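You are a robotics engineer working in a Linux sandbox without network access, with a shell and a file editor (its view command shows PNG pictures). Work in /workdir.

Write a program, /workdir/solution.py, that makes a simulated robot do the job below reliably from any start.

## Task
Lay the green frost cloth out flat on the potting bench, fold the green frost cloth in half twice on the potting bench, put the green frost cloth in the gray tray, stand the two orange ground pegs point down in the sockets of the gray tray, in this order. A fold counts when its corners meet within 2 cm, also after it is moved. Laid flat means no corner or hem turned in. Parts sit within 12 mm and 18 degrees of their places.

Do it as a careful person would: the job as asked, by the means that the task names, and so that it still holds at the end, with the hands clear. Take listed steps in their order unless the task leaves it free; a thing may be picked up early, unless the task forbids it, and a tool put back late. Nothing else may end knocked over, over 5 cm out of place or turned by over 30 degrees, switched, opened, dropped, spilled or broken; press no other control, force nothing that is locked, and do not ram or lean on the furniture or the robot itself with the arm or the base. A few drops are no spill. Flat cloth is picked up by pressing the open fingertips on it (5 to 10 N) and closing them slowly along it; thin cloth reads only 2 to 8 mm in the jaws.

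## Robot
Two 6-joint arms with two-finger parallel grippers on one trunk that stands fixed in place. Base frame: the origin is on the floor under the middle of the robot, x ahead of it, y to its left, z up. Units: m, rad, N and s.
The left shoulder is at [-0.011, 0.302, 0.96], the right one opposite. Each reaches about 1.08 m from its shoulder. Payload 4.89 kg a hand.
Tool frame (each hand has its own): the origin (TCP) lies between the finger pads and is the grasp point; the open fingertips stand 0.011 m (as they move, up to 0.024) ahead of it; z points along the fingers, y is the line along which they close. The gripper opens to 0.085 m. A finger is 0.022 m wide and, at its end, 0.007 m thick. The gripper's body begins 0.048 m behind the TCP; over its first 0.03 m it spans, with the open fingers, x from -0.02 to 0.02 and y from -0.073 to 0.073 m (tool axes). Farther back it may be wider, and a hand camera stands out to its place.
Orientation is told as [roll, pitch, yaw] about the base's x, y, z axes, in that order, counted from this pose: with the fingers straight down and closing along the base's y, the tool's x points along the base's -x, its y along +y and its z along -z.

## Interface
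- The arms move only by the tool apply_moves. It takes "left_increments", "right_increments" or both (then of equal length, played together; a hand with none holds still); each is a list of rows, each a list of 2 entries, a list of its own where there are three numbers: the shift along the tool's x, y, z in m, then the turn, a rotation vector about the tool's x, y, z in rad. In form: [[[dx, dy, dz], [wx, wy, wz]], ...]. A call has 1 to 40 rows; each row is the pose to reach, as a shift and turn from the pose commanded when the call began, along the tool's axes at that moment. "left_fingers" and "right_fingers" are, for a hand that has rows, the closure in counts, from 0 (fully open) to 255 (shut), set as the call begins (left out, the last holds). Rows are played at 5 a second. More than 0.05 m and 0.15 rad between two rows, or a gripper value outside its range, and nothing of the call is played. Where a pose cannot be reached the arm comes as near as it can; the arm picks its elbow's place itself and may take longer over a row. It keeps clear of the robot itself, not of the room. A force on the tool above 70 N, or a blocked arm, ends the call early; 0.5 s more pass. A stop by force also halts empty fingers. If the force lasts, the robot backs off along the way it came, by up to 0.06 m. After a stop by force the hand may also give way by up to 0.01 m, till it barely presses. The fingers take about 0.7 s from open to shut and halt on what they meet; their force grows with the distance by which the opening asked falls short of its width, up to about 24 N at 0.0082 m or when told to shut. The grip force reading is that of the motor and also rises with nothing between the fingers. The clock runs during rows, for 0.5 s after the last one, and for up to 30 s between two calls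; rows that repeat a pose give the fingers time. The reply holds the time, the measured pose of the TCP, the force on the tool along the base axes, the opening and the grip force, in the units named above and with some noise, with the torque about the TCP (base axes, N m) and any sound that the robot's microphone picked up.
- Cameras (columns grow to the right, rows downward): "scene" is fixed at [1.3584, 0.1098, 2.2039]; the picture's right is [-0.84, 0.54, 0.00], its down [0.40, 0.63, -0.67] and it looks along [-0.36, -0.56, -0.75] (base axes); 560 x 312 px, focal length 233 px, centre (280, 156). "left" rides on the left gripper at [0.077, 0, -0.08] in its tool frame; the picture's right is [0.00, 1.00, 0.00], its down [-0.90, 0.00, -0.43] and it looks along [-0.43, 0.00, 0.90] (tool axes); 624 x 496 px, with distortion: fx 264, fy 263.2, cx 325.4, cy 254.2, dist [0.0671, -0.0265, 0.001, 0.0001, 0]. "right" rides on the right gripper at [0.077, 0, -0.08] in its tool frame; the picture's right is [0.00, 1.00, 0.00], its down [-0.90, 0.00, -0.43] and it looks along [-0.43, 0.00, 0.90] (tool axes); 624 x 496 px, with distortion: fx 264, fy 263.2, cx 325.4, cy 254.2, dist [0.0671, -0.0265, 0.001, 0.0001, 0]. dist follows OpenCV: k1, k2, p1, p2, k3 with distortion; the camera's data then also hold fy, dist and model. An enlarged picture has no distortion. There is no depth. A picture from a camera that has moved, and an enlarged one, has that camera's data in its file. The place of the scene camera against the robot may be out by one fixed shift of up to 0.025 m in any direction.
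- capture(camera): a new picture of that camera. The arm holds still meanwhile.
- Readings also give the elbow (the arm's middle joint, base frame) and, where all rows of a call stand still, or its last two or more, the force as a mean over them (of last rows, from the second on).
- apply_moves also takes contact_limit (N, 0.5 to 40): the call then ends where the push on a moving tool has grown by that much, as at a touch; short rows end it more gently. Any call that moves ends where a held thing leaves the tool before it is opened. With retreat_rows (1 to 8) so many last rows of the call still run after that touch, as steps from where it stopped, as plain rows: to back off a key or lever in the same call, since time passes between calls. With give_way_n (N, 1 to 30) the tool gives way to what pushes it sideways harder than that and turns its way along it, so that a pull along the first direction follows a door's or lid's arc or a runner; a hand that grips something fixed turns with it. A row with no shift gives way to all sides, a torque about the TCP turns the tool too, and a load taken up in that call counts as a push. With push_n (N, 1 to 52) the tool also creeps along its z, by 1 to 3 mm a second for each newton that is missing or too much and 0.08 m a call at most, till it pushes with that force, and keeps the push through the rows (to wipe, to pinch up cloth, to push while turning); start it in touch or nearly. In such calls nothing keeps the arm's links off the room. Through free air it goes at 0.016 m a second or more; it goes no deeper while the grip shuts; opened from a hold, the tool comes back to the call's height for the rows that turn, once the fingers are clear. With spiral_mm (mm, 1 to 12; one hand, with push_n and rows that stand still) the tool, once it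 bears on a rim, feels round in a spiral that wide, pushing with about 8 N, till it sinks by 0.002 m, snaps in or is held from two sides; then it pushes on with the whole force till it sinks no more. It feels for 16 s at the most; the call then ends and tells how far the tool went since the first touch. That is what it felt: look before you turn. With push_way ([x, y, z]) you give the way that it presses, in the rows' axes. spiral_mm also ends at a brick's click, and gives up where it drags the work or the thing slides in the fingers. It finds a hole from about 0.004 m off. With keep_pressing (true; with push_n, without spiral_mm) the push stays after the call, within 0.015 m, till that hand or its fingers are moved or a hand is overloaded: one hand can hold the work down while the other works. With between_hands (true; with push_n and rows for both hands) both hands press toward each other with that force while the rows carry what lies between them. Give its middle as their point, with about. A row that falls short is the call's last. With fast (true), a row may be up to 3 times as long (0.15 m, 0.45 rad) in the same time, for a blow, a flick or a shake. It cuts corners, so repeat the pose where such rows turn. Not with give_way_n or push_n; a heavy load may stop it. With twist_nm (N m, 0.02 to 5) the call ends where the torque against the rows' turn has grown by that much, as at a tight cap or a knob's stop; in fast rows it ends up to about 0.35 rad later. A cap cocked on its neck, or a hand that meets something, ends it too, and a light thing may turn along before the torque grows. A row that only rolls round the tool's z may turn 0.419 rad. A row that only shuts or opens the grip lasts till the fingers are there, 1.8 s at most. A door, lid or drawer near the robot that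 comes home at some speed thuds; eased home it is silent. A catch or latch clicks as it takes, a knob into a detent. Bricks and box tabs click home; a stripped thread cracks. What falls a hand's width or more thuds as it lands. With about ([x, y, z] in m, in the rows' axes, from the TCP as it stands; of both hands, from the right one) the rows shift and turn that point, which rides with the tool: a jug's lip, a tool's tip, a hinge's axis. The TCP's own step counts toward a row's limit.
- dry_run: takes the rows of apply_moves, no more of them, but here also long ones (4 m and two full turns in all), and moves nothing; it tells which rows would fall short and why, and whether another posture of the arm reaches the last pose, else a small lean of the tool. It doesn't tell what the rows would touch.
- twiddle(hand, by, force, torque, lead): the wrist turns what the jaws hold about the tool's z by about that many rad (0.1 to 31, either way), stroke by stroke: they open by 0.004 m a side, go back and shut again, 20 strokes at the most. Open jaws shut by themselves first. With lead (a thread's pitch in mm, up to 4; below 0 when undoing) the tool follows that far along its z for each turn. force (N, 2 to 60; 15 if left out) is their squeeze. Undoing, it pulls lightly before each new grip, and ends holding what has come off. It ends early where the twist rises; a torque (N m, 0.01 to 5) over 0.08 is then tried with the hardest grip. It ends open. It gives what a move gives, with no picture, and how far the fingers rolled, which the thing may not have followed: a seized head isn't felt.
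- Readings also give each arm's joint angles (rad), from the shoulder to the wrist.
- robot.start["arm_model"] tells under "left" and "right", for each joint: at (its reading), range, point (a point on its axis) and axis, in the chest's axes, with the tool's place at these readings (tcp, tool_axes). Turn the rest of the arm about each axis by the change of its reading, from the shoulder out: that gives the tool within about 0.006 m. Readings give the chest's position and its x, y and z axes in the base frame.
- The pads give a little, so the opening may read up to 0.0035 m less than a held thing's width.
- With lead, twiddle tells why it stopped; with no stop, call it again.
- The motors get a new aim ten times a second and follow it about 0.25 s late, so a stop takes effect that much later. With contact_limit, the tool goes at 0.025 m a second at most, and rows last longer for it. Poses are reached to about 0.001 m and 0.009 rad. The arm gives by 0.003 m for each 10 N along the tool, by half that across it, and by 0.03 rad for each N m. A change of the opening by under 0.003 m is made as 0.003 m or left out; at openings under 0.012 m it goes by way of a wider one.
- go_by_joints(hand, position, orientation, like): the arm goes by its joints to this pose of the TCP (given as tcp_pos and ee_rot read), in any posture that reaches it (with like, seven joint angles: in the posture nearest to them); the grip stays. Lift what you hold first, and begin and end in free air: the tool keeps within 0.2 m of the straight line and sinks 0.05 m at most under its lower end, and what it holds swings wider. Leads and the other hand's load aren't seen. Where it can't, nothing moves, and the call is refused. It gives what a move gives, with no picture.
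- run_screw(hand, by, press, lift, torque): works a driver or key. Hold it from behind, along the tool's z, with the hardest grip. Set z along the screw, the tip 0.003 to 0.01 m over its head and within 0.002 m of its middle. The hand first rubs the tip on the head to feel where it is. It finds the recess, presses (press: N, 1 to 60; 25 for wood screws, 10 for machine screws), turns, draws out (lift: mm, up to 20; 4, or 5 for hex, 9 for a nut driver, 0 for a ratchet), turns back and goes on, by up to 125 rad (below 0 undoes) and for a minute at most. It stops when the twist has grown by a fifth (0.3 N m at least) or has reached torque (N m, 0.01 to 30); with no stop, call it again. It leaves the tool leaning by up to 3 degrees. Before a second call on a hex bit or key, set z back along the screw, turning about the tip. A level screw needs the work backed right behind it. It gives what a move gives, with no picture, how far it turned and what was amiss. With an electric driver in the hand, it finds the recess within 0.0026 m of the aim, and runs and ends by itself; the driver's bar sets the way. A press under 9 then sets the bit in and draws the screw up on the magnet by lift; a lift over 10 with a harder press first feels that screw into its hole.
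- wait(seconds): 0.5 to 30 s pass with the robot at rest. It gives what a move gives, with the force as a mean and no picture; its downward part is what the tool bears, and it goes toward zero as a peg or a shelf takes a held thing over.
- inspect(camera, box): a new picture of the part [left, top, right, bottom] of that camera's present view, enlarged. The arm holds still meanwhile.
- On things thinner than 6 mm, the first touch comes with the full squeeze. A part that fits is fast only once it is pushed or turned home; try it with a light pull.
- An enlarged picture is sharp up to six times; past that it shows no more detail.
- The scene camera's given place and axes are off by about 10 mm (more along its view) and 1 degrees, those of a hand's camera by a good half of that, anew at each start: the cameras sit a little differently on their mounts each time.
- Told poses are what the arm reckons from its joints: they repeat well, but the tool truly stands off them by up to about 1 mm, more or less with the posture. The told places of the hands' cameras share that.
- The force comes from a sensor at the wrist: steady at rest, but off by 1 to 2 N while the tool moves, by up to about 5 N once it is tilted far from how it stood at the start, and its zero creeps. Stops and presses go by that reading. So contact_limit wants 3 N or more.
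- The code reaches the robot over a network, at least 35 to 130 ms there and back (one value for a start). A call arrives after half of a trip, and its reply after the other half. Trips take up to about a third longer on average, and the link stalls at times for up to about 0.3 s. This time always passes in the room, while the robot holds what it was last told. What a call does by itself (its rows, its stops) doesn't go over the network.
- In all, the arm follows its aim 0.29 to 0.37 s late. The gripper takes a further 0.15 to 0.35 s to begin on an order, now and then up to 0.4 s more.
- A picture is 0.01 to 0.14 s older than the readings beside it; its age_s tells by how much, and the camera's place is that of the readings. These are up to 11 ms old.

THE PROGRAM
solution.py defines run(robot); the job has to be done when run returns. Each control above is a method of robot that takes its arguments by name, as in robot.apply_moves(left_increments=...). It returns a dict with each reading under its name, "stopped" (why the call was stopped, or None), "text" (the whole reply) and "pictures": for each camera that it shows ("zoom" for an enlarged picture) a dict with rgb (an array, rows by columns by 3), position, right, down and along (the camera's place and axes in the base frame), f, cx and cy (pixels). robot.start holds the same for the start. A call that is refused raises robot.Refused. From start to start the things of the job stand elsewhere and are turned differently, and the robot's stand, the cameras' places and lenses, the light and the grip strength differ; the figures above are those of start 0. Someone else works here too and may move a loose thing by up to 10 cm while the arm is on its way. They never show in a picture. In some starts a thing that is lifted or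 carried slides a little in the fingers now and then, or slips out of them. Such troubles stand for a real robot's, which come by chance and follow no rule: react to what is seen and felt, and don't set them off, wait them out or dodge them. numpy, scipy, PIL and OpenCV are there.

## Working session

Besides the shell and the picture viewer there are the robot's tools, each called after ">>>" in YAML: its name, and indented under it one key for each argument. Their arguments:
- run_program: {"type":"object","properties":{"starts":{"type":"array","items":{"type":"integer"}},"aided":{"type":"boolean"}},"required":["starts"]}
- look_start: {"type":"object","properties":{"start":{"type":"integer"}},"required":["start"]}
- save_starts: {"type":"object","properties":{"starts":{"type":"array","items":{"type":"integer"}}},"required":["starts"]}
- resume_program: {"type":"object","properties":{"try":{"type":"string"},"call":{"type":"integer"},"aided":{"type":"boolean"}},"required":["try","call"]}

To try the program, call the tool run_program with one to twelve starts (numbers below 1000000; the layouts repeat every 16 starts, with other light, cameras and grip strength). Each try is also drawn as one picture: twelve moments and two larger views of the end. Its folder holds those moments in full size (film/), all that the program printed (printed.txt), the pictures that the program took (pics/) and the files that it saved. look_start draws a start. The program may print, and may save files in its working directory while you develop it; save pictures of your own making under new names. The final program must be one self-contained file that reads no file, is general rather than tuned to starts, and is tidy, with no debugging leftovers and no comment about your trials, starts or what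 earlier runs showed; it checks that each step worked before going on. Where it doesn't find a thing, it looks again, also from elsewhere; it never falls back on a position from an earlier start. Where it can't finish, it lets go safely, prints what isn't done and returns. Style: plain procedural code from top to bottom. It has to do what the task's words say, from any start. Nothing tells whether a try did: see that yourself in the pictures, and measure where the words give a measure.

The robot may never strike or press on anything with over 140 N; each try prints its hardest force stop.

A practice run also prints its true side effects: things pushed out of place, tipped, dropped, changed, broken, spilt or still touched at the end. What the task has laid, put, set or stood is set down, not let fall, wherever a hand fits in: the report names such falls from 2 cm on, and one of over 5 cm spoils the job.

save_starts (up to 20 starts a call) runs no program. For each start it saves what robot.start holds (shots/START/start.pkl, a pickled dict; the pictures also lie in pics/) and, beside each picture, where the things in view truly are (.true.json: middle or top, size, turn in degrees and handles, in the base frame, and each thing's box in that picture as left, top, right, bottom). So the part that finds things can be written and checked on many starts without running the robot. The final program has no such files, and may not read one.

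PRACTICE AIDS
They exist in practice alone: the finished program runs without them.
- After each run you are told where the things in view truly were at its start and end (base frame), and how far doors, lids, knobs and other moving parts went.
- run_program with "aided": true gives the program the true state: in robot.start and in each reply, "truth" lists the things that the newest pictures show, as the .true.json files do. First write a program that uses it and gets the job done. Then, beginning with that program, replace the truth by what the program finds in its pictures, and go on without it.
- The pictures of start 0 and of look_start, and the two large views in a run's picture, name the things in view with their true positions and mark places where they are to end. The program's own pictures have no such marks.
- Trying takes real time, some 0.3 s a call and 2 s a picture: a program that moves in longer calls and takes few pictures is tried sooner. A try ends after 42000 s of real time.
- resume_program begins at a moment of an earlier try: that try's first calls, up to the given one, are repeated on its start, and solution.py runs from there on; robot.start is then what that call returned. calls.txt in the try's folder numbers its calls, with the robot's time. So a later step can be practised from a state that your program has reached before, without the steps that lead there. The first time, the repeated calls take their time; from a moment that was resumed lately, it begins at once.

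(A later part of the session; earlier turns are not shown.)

```bash
cd /workdir; cat dev/fold.py; cat dev/pegs.py
```

```text
# ----------------------------------------------------------------- folding

INSET = 0.015
LETTING_OVER = ((-0.04, 0.0), (0.0, 0.0), (0.05, 0.0035), (0.09, 0.015), (0.15, 0.056), (0.2, 0.11), (0.225, 0.145))


def lead(left, across, span, way, **options):
    """Lead the held hem along a way that is counted from a place for its left end."""
    return move(**by_hem(left, across, span, way), **options)


def held_hem():
    """The left fingertips' place, and the direction and length of the line from there to the right ones."""
    left, right = (tips_of(h)[:2] for h in HANDS)
    return left, unit(right - left), np.linalg.norm(right - left)


def side_edge(spot):
    """Where the left side of the cloth that lies about a spot runs, seen by the hand with the better view."""
    found = []
    for hand in HANDS:
        lens = lens_now(hand)
        column, row = project(lens, S.fix[hand], np.array([*spot, 0.0]))
        if 30 < column < 594 and 30 < row < (460 if abs(column - lens["cx"]) > 110 else FINGERS_ROW - 15):
            view = zoom(hand, spot, 0.06, cell=0.0005, lowest=496)
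            line = outline_of(view, green_of(view) * (np.abs(view.x - spot[0]) < 0.012))
            eye = camera(lens, S.fix[hand])[0]
            shown('low', view)
            if line is not None:
                found.append((abs(eye[1] - spot[1]) / eye[2], line[:, 1].max()))
                note('   by', hand, round(column), round(row), eye.round(3), found[-1][1].round(4))
    return min(found)[1] if found else spot[1]


def scooping(spot, height, opening, way, slant):
    """The pose of a hand, slanting along a way, that has the end of its lower finger over a spot, at a height."""
    angles = leaning(heading(way) + np.pi / 2, 0.0, 0.0, -slant * way)
    axes = attitude(*angles)
    return (*(np.array([*spot, height]) - ahead_at(opening) * axes[:, 2] + opening / 2 * np.sign(axes[2, 1]) * axes[:, 1]), *angles)


def scooping_line():
    """How far left by the bench's edge the left arm can still take a corner from below."""
    for y in np.arange(SIDE - 0.01, -0.3, -0.005):
        if within_reach("left", scooping(np.array([S.brink - 0.036, y + 0.01]), 0.0, 0.07, along(-np.pi / 4), 0.65)):
            break
    return y


def scoop(hand, corner, inset):
    """Take a left corner that overhangs the bench's edge by its faces, with one finger from below; tells the opening."""
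    above = (*corner.place, 0.125, 0.0, 0.0, 0.0)
    move(**{hand: [lift(hand, 0.12), above]}, step=SWIFT, fingers=0, settle=1)
    view = zoom(hand, corner.place, 0.07, cell=0.0005); shown('close', view)
    line = outline_of(view, green_of(view) * (view.x < S.brink + 0.012))
    if line is None:
        return 0.0
    spot = np.array([S.brink - 0.011, line[:, 1].max() - inset])
    S.beyond = spot[0] - line[line[:, 1] > spot[1] - 0.01, 0].min() + 0.003
    if S.beyond < 0.002:
        note('   no overhang', S.beyond); pairs('   before')
        return 0.0
    for slant, skew in ((s, k) for k in (0.0, -0.2, 0.2, -0.4) for s in (SLANT, 0.8, 0.7, 0.6)):
        way = along(skew - np.pi / 4)
        stages = [scooping(spot - back * way, height, 0.07, way, slant) for back, height in
                  ((0.035, 0.05), (0.035, -0.002), (0.025, -0.028), (0.0, -0.037), (0.0, -0.018), (0.007, -0.003), (0.0, 0.002))]
        if all(within_reach(hand, pose) for pose in stages) and can_go(hand, *stages):
            break
    note('   scoop', hand, spot.round(3), 'beyond %.3f' % S.beyond, slant, skew); pairs('   before')
    move(**{hand: stages[:2]}, fingers=counts(0.07))
    for leg in (stages[2:4], stages[4:]):
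        move(**{hand: leg}, step=0.012, options={"contact_limit": 5})
    for opening in (0.045, 0.02, 0.0):
        move(**{hand: [scooping(spot, 0.004, opening, way, slant)]}, fingers=counts(opening), settle=1)
    move(**{hand: [(None, None, S.aim[hand][2] + 0.015)]}, settle=1)
    note('   scooped', S.now[hand + '_opening'], inhand(hand))
    return S.now[hand + "_opening"]


def release(hand, opening):
    """Open a hand a little and draw it back along its fingers, which leaves a corner where it is."""
    move(**{hand: [(None, None, S.aim[hand][2] + 0.01)]}, fingers=counts(opening), settle=3)
    move(**{hand: [(*(S.aim[hand][:3] - 0.08 * tool(hand)[1][:, 2]),)]}, step=0.018)


def take_middles(line):
    """Pinch up the middles of the two short hems, drawing the cloth nearer first if the left arm falls short."""
    for _ in range(6):
        near_left, far_left, far_right, near_right = (c.tip for c in four_corners(line))
        ahead = unit(far_left + far_right - near_left - near_right)
        inside = 0.012 * np.array([ahead[1], -ahead[0]])
        left = far_left + SHORT / 2 * unit(near_left - far_left) + inside
        right = far_right + SHORT / 2 * unit(near_right - far_right) - inside
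        for nearer in np.arange(0, 0.3, 0.01):
            hold = hold_at("left", left - [nearer, 0.0], ahead, 1, 0.0, np.pi / 2)
            if hold and abs(along(hold.yaw) @ ahead) < 0.31:
                break
        if nearer == 0:
            first = hold_at("right", right, ahead, 1, 0.0, -np.pi / 2)
            return first and pinch("right", first, 0.0) > 0.0014 and pinch("left", hold, 0.0) > 0.0014
        start = np.maximum((near_left + near_right) / 2 + [0.025, 0.0], [S.brink + 0.065, -1.0])
        slide("right", start, np.array([max(-nearer - 0.012, S.brink + 0.015 - start[0]), 0.0]))
        line = overview()
    return False


def by_ridge(left, across, way, stances):
    """Ways for the hands that hold a ridge from its left end on, through (distance ahead, height, the wrists' lean)."""
    ahead = np.array([-across[1], across[0]])

    def pose_of(hand, run, height, lean):
        offset, turn, tilt = stances[hand]
        swing = lean * ahead * (0.4 if hand == "left" else 1.0)
        return tips_at(left + run * ahead + offset * across, height, *leaning(heading(across) + turn, tilt, 0.0, swing))

    return together(pose_of, way)


def first_fold(line):
    """Lift the flat cloth along its middle, so that its halves hang together, and draw it on again over the edge."""
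    if not take_middles(line):
        return False
    left, across, span = held_hem()
    stances = {h: (span * (h == "right"), np.pi * round((S.aim[h][3] - heading(across)) / np.pi), S.aim[h][4]) for h in HANDS}
    move(**by_ridge(left, across, [(0.0, 0.08, 0.0), (0.0, 0.2, 0.0)], stances), step=0.03)
    left = np.array([S.brink - 0.023, min(scooping_line(), SIDE - 0.02) - 0.012])
    move(**by_ridge(left, RIGHTWARD, [(-0.007, 0.2, 0.0)], stances), step=0.035, settle=4); scene('hang', 0.1, 0.33)
    move(**by_ridge(left, RIGHTWARD, [(-0.007, 0.13, 0.0)], stances), step=0.03)
    move(**by_ridge(left, along(0.05 - np.pi / 2), [(0.04, 0.11, 0.2), (0.11, 0.06, 0.5), (0.164, 0.02, 0.7)], stances),
         step=0.02, settle=1)
    held = both_hold()
    release("right", 0.03)
    release("left", 0.03)
    clear_hands()
    return held


def folded_to(length):
    """The corners of the cloth if it lies half its breadth by so long, else None."""
    line = overview()
    corners = four_corners(line); boxed('FOLD', line)
    return corners if abs(area_of(line) / (length * SHORT / 2) - 1) < 0.09 and dent_of(line) < 0.025 else None


def take_end(loose, closed):
    """Hang the strip by the two corners of its left end; tells the hands' distance, or None."""
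    park("right")
    if scoop("left", loose, INSET) < 0.0019 or not pick_corner("right", closed, -0.8, 0.018):
        return None
    S.turn, S.slant = {h: 0.0 for h in HANDS}, SLANT
    left, across, span = held_hem(); note('   picked span %.3f' % span)
    lead(left + [0.03, 0.0], along(-0.6), span, [(0.0, 0.15, 2.2)], step=0.04)
    left, top = np.array([-0.2, SIDE - 0.05]), [(0.0, LONG + 0.03, PLUMB)]
    lead(left, RIGHTWARD, span, top)
    lead(left, RIGHTWARD, SHORT / 2 - 0.02, top, step=0.0008, options={"contact_limit": 3})
    span = held_hem()[2] - 0.003
    scene('hang', 0.25, 0.42); note('span %.3f' % span, [(S.now[h + '_opening'], inhand(h)) for h in HANDS])
    return span if both_hold() else None


def second_fold():
    """Let the strip's lower end just over the bench's edge, lay half of it down and bring the held end back on that."""
    corners = folded_to(LONG)
    span = corners and take_end(*corners[:2])
    if not span:
        return False
    left, drop = np.array([S.brink, min(scooping_line(), SIDE - 0.06)]), LONG - INSET - 0.016
    lead(left, RIGHTWARD, span, [(-0.04, LONG + 0.02, PLUMB)], settle=5)
    lead(left, RIGHTWARD, span, [(run, drop - fall, PLUMB) for run, fall in LETTING_OVER], step=0.02)
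    left[0] -= 0.023
    way = [(run, np.sqrt(0.19 ** 2 - (LONG / 2 - run) ** 2), np.arccos((LONG / 2 - run) / 0.19) - 0.1) for run in (0.22, 0.16, 0.12, 0.06)]
    lead(left, RIGHTWARD, span, way[:3], step=0.025, settle=1)
    if not both_hold():
        return False
    left[1] = side_edge(np.array([S.brink + 0.018, left[1] + 0.012])) - S.beyond + 0.004
    pairs('look')
    lead(left, RIGHTWARD, span + 0.008, [way[3], (INSET + 0.02, 0.03, 0.2), (INSET + 0.001, 0.014, 0.2)], step=0.02, settle=1)
    scene2('rel', [*(left + 0.09 * RIGHTWARD), 0.0], 0.2); note('   in', inhand('left'), '|', inhand('right'))
    held = both_hold()
    release("right", 0.045)
    release("left", 0.025)
    clear_hands()
    return held


def into_tray():
    """Take the packet by its four corners, hang it over the tray and lay it in."""
    corners = folded_to(LONG / 2); spread_of('F2')
    if not corners:
        return False
    corner, _, opposite, _ = corners
    size, corner.inward = np.hypot(SHORT, LONG) / 2, unit(opposite.tip - corner.tip)
    park("right")
    tray = find_tray()
    way = along(tray.yaw - np.arctan2(SHORT, LONG))
    far = tray.middle + size / 2 * way
    hand = min(HANDS, key=lambda h: cdist([corner.place, far], [S.shoulder[h][:2]]).max())
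    park(other(hand))
    if scoop(hand, corner, 0.02) < 0.002:
        return False
    yaw, drop = heading(corner.inward) + np.pi / 2, size - 0.022
    move(**{hand: [tips_at(corner.place + run * corner.inward, height, yaw, 0.0) for run, height in ((0.06, 0.09), (0.14, 0.2), (0.13, 0.37))]
            + [tips_at(far + 0.025 * way, 0.37, heading(way) + np.pi / 2, 0.0)]}, step=0.035, settle=4)
    scene2('hung', [*far, 0.2], 0.25); spread_of('hung'); note('   in', S.now[hand + '_opening'], inhand(hand))
    slope = ((-0.025, drop + 0.01, 0.0), (0.02, drop - 0.01, 0.0), (0.08, drop - 0.045, 0.1), (0.17, drop - 0.13, 0.3),
             (drop - 0.045, 0.08, 0.45), (drop - 0.018, 0.04, 0.45))
    move(**{hand: [tips_at(far - run * way, height, *leaning(heading(way) + np.pi / 2, 0.0, 0.0, -slant * way))
                   for run, height, slant in slope]}, step=0.02, settle=1)
    S.stack = tips_of(hand)[:2]
    release(hand, 0.03)
    look(hand, tray.middle - [0.06, 0], 0.2, 'tray', 0.37, 0.02); spread_of('tray'); oblique(hand, S.stack, -0.6, 'stack', 0.03)
    return True


def out_of_tray(spot):
    """Pinch the cloth that lies in the tray and lift it clear."""
    for inside in (0.0, 0.03, 0.06):
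        for hand in HANDS[::-1]:
            park(other(hand))
            hold = hold_at(hand, spot - inside * unit(spot), -unit(spot), 1, 0.02, level=0.02)
            if hold and pinch(hand, hold, 0.0, 0.05) > 0.0014:
                move(**{hand: [(None, None, 0.2), (-0.12, -0.05, 0.56, None, 0.0, 0.0)]})
                return


# -------------------------------------------------------------------- pegs

PEG = 0.096


def neck_of(peg):
    return peg.place - (PEG / 2 - 0.033) * peg.way


def peg_grip(hand, peg, height, slant=0.6, skew=0.0):
    """The pose that takes a lying peg just under its head, the fingers slanting toward its point."""
    bearing = bearing_to(hand, peg.place)
    yaw = bearing + np.clip(wrap(heading(-peg.way) + skew - bearing), -2.7, 2.7)
    return standing(neck_of(peg), height, 0.014, yaw, -slant, 0.0)


def draw_clear(hand, peg, tray):
    """If a peg lies too near the tray for the fingers, draw it away; True if so."""
    turn = np.array([along(tray.yaw), along(tray.yaw + np.pi / 2)])
    neck = turn @ (neck_of(peg) - tray.middle)
    away = neck - np.clip(neck, (-0.143, -0.122), (0.143, 0.122))
    lack = (0.07 if away[0] < 0 else 0.045) - np.linalg.norm(away)
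    if lack < 0 or not away.any():
        return False
    way = unit(away) @ turn
    slide(hand, neck_of(peg), (lack + 0.014) * way, along(heading(way) + np.pi / 2), 0.035)
    return True


def pick_peg(hand, peg, tray):
    """Look at a peg from close by and grip it; tells how it slants in the tool, or None."""
    above = eye_pose(hand, (*peg.place, 0.24), peg_grip(hand, peg, 0.0)[3], -0.25)
    move(**{hand: [lift(hand, 0.15), above]}, fingers=counts(0.036), settle=1)
    view = zoom(hand, peg.place, 0.08, 0.025, 0.0006)
    shown('peg', view)
    peg = min(pegs_in(view), key=lambda p: np.linalg.norm(p.place - peg.place), default=None)
    if peg is None or draw_clear(hand, peg, tray):
        return None
    stances = [(slant, skew) for skew in (0.0, 0.2, -0.2, 0.4, -0.4, 0.55, -0.55) for slant in (0.6, 0.5, 0.75)]
    stance = next((s for s in stances if within_reach(hand, peg_grip(hand, peg, 0.01, *s))
                   and can_go(hand, *(peg_grip(hand, peg, z, *s) for z in (0.09, 0.01)))), None)
    if stance is None:
        note('peg no stance', hand, peg.place.round(3), peg.way.round(2))
        return None
    move(**{hand: [peg_grip(hand, peg, z, *stance) for z in (0.09, 0.06)]})
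    move(**{hand: [peg_grip(hand, peg, -0.01, *stance)]}, step=0.01, options={"contact_limit": 4})
    level = tool(hand)[0][2] - peg_grip(hand, peg, 0.0, *stance)[2]
    rise(hand, [0.0025, 0.0025])
    if level < 0.021:
        grip([hand], 255)
    note('peg grip', hand, stance, peg.place.round(3), peg.way.round(2), 'level %.4f' % level, S.now[hand + "_opening"])
    held = 0.008 < S.now[hand + "_opening"] < 0.018
    rise(hand, [0.0] * 3 * (not held) + [0.01, 0.04, 0.08], **{hand + "_fingers": 255 if held else counts(0.036)})
    return stance[0] if holds(hand) else None


def peg_point(slant):
    """Where the point of a peg that is held at a slant is, in the tool's axes."""
    return np.array([-0.007, 0, 0.021]) + 0.071 * np.array([np.cos(slant), 0, np.sin(slant)])


def peg_upright(socket, height, yaw, slant):
    """The pose that has the held peg upright, its point at a height over a socket."""
    return (*(np.array([*socket, height]) - attitude(yaw, np.pi / 2 - slant) @ peg_point(slant)), yaw, np.pi / 2 - slant, 0.0)


def slant_seen(hand, slant):
    """The held peg's slant as the hand's camera shows it, which differs if it has slid round in the fingers."""
    place, axes = tool(hand)
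    slants = np.arange(slant - 0.4, 1.7, 0.01)
    points = place + np.array([[peg_point(s) + [0, y, 0] for y in np.linspace(-0.003, 0.003, 7)] for s in slants]) @ axes.T
    picture = snap(hand); keep('hand', picture['rgb'])
    rgb = cv2.remap(np.ascontiguousarray(picture["rgb"]), project(picture, S.fix[hand], points).astype(np.float32), None, cv2.INTER_LINEAR)
    orange = orange_of(SimpleNamespace(rgb=rgb, shown=1)).max(1)
    seen = slants[np.argmax(orange > max(0.45, (orange[:5].mean() + orange.max()) / 2))]
    note('slant', slant, seen)
    return seen - np.clip(seen - slant, -0.06, 0.06)


def seat_peg(hand, slant, socket):
    """Bring the held peg upright over a socket, lower it till it rests there and let it go."""
    yaws = np.arange(-3, 17) / 10
    spans = np.array([arm_span(hand, np.array(p[:3]), attitude(*p[3:]))[0] for p in (peg_upright(socket, 0.0, y, slant) for y in yaws)])
    yaw = yaws[np.argmin(np.abs(yaws) + 100 * np.maximum(0, np.abs(spans - 0.53) - 0.24))]
    move(**{hand: [lift(hand, 0.2), peg_upright(socket, RIM + 0.08, yaw, slant)]})
    for _ in range(3):
        move(**{hand: [peg_upright(socket, RIM + 0.03, yaw, slant)]}, settle=1)
        if not holds(hand):
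            return
        slant = slant_seen(hand, slant)
        rings = [(merit - 3 * np.linalg.norm(place - socket), *place) for place, merit in rings_in(zoom(hand, socket, 0.06, RIM, 0.0006))
                 if merit > 0.75]
        note('ring', yaw, rings and (np.array(max(rings)[1:]) - socket).round(4))
        socket = np.array(max(rings)[1:]) if rings else socket
        move(**{hand: [peg_upright(socket, RIM + 0.02, yaw, slant)]})
        move(**{hand: [peg_upright(socket, 0.0, yaw, slant)]}, step=0.01, options={"contact_limit": 4})
        place, axes = tool(hand)
        note('seated', (place + axes @ peg_point(slant)).round(4), S.now[hand + "_opening"])
        if (place + axes @ peg_point(slant))[2] < RIM - 0.025:
            break
    grip([hand], counts(0.045))
    move(**{hand: [(*(place - 0.05 * axes[:, 2]),), (None, None, 0.22, None, 0.3)]})


def look_at_kit(sockets, wide):
    """The sockets that are still empty, and the pegs that lie about."""
    park("right")
    middle = np.mean(sockets, axis=0)
    eye, half = ((middle[0] - 0.07, middle[1] - 0.1, 0.55), 0.45) if wide else ((middle[0] - 0.1, middle[1], 0.36), 0.24)
    move(left=[lift("left", 0.2), eye_pose("left", eye, 0.0, -0.1)], fingers=0, settle=1)
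    picture = enlarged("left", middle, half, 0.025)
    heads = [orange_of(top_view(picture, S.fix["left"], socket, 0.016, 0.1, 0.001)) for socket in sockets]
    view = top_view(picture, S.fix["left"], middle, half, 0.025, 0.001); shown('kit', view)
    note('heads', [(head > 0.5).mean().round(2) for head in heads])
    return [socket for socket, head in zip(sockets, heads) if (head > 0.5).mean() < 0.12], pegs_in(view)


def hands_for(peg):
    """The hands that may take a peg, the one that does so with more ease first."""
    def hardship(hand):
        poses = [peg_grip(hand, peg, height) for height in (0.0, 0.15)]
        return (max(arm_span(hand, np.array(pose[:3]), attitude(*pose[3:]))[0] for pose in poses) - 0.77
                + any(clearance({hand: pose, other(hand): parked(other(hand))}) < 0.2 for pose in poses))

    hands = sorted(HANDS, key=lambda hand: max(hardship(hand), 0))
    return hands[:1 + (hardship(hands[1]) < 0.06)]


def stand_pegs():
    park("right")
    tray, pegs, misses = find_tray(), True, 0
    for _ in range(14):
        empty, pegs = look_at_kit(tray.sockets, wide=not pegs)
        if not empty:
            return
        if pegs:
            peg = sorted(pegs, key=lambda p: -p.place[1])[misses // 4 % len(pegs)]
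            hand = (hands_for(peg) * 2)[misses // 2 % 2]
            park(other(hand))
            slant = pick_peg(hand, peg, tray)
            misses = 0 if slant else misses + 1
            if slant:
                seat_peg(hand, slant, empty[0])
    raise Unfinished("the pegs do not both stand in the sockets")
```

```bash
cd /workdir; cat dev/s.sh dev/v.sh dev/ed.py dev/mock2.py
```

```text
#!/bin/sh
# s.sh RUN starts... : one-line story per start
r=$1; shift; for s in "$@"; do echo "== $s"; grep -E "${P:-gather|pinch|span|STOP|slide|area|turn out|FLAT|F1|F2|tray|UNFIN|PEGS|SHORT|no stance}" /workdir/runs/${r}_start$s/log.txt | grep -vE "${X:-zzzz}" | sed -E 's/np.float64//g; s/array//g; s/ +/ /g; s/gather /g/; s/pinch //; s/ \[[-0-9, ]*\] 0\./ 0./; s/STOP stopped in row [0-9]+ //; s/the held thing left.*/lost/; s/the force on the tool.*/FORCE/; s/left/L/g; s/right/R/g; s/0\.00/./g; s/span (0\.[0-9]+).*/SPAN \1/; s/slide .*/slide/; s/turn out .*/plough/; s/, /,/g; s/ 0\.0[0-9]+ / /; s/area 0/A/; s/box [^ ]* //; s/SHORT.*row [0-9]+: (.{25}).*/SHORT \1/' | cut -c1-${W:-110} | tr -d '\n' | sed -E 's/ ([0-9]+) ([A-Za-z(])/;\1 \2/g'; echo; done
#!/bin/sh
# v.sh RUNGLOB pattern cols height : equal-height montage
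cd /workdir; python3 - "$@" <<'P'
import sys, glob, re, os, cv2, numpy as np
run, pat, cols, H = sys.argv[1], sys.argv[2], int(sys.argv[3]), int(sys.argv[4])
ds = sorted(glob.glob('runs/%s_start*' % run), key=lambda d: (d[:8], int(re.search(r'start(\d+)', d).group(1))))
if len(sys.argv) > 5: ds = [d for d in ds if re.search(r'start(\d+)', d).group(1) in sys.argv[5].split(',')]
rows = []
for d in ds:
    ims = []
    for f in sorted(glob.glob(d+'/*.jpg')):
        if re.search(pat, os.path.basename(f)):
            im = cv2.imread(f); im = cv2.resize(im, (im.shape[1]*H//im.shape[0], H), interpolation=cv2.INTER_AREA)
            cv2.putText(im, d[5:8]+'/'+f.split('_start')[1][:-4], (3, 13), 0, 0.42, (0, 255, 255), 1); ims.append(im)
    rows.append(ims)
if cols < 0: rows = [sum(rows, [])]; cols = -cols
rows = [np.hstack(r[i:i+cols]) for r in rows for i in range(0, len(r), cols)]
W = max(r.shape[1] for r in rows)
out = np.vstack([np.pad(r, ((0, 0), (0, W-r.shape[1]), (0, 0))) for r in rows]); cv2.imwrite('dev/m.png', out); print(out.shape)
P
def path(f): return f if '/' in f else '/workdir/dev/%s.py' % f
def sub(f, a, b):
    s = open(path(f)).read(); assert s.count(a) == 1, (f, s.count(a), a[:60]); open(path(f), 'w').write(s.replace(a, b))
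def cut(f, start, end, new):
    s = open(path(f)).read(); i = s.index(start); j = s.index(end, i) if end else len(s); open(path(f), 'w').write(s[:i] + new + s[j:])
exec(open('/workdir/dev/mock.py').read().split("if __name__")[0])
snap = lambda h: {'rgb': 0}
oblique = boxed = lambda *a: None
can_go = lambda *a: True
slide0 = slide
def slide(hand, start, shift):
    slide0(hand, start, shift); G.poly = np.array(G.poly) + shift; r.append(('slide', shift.round(3)))
import re
for n in map(int, sys.argv[1:]):
    begin(n); D.thick = 0; r = []
    pinch0 = globals().setdefault("pinch0", pinch); pinch = lambda h, hold, *a: (r.append((h[0], round(hold.yaw, 1), hold.tilt, hold.place.round(2).tolist())), pinch0(h, hold, *a))[1]
    note = lambda *a: r.append(' '.join(map(str, a))) if re.search('no stance|unseen|scoop$' + '|by' * (len(sys.argv) < 4), str(a[0])) else None
    G.poly = rect(-0.235, 0.139, -0.633, -0.18); line = overview(); G.bad = {}; G.spans = [0.425]; r.append(first_fold(line)); r = r[-1:]
    y = scooping_line(); G.poly = rect(S.brink - 0.023, S.brink + 0.164, y - LONG, y); G.spans = [0.16]; D.thick = 1; r.append(second_fold())
    y = min(y, -0.245); G.poly = rect(S.brink - 0.023, S.brink + 0.203, y - 0.187, y); r.append(into_tray())
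    report(n, re.sub(r' +', ' ', str(r)))
```

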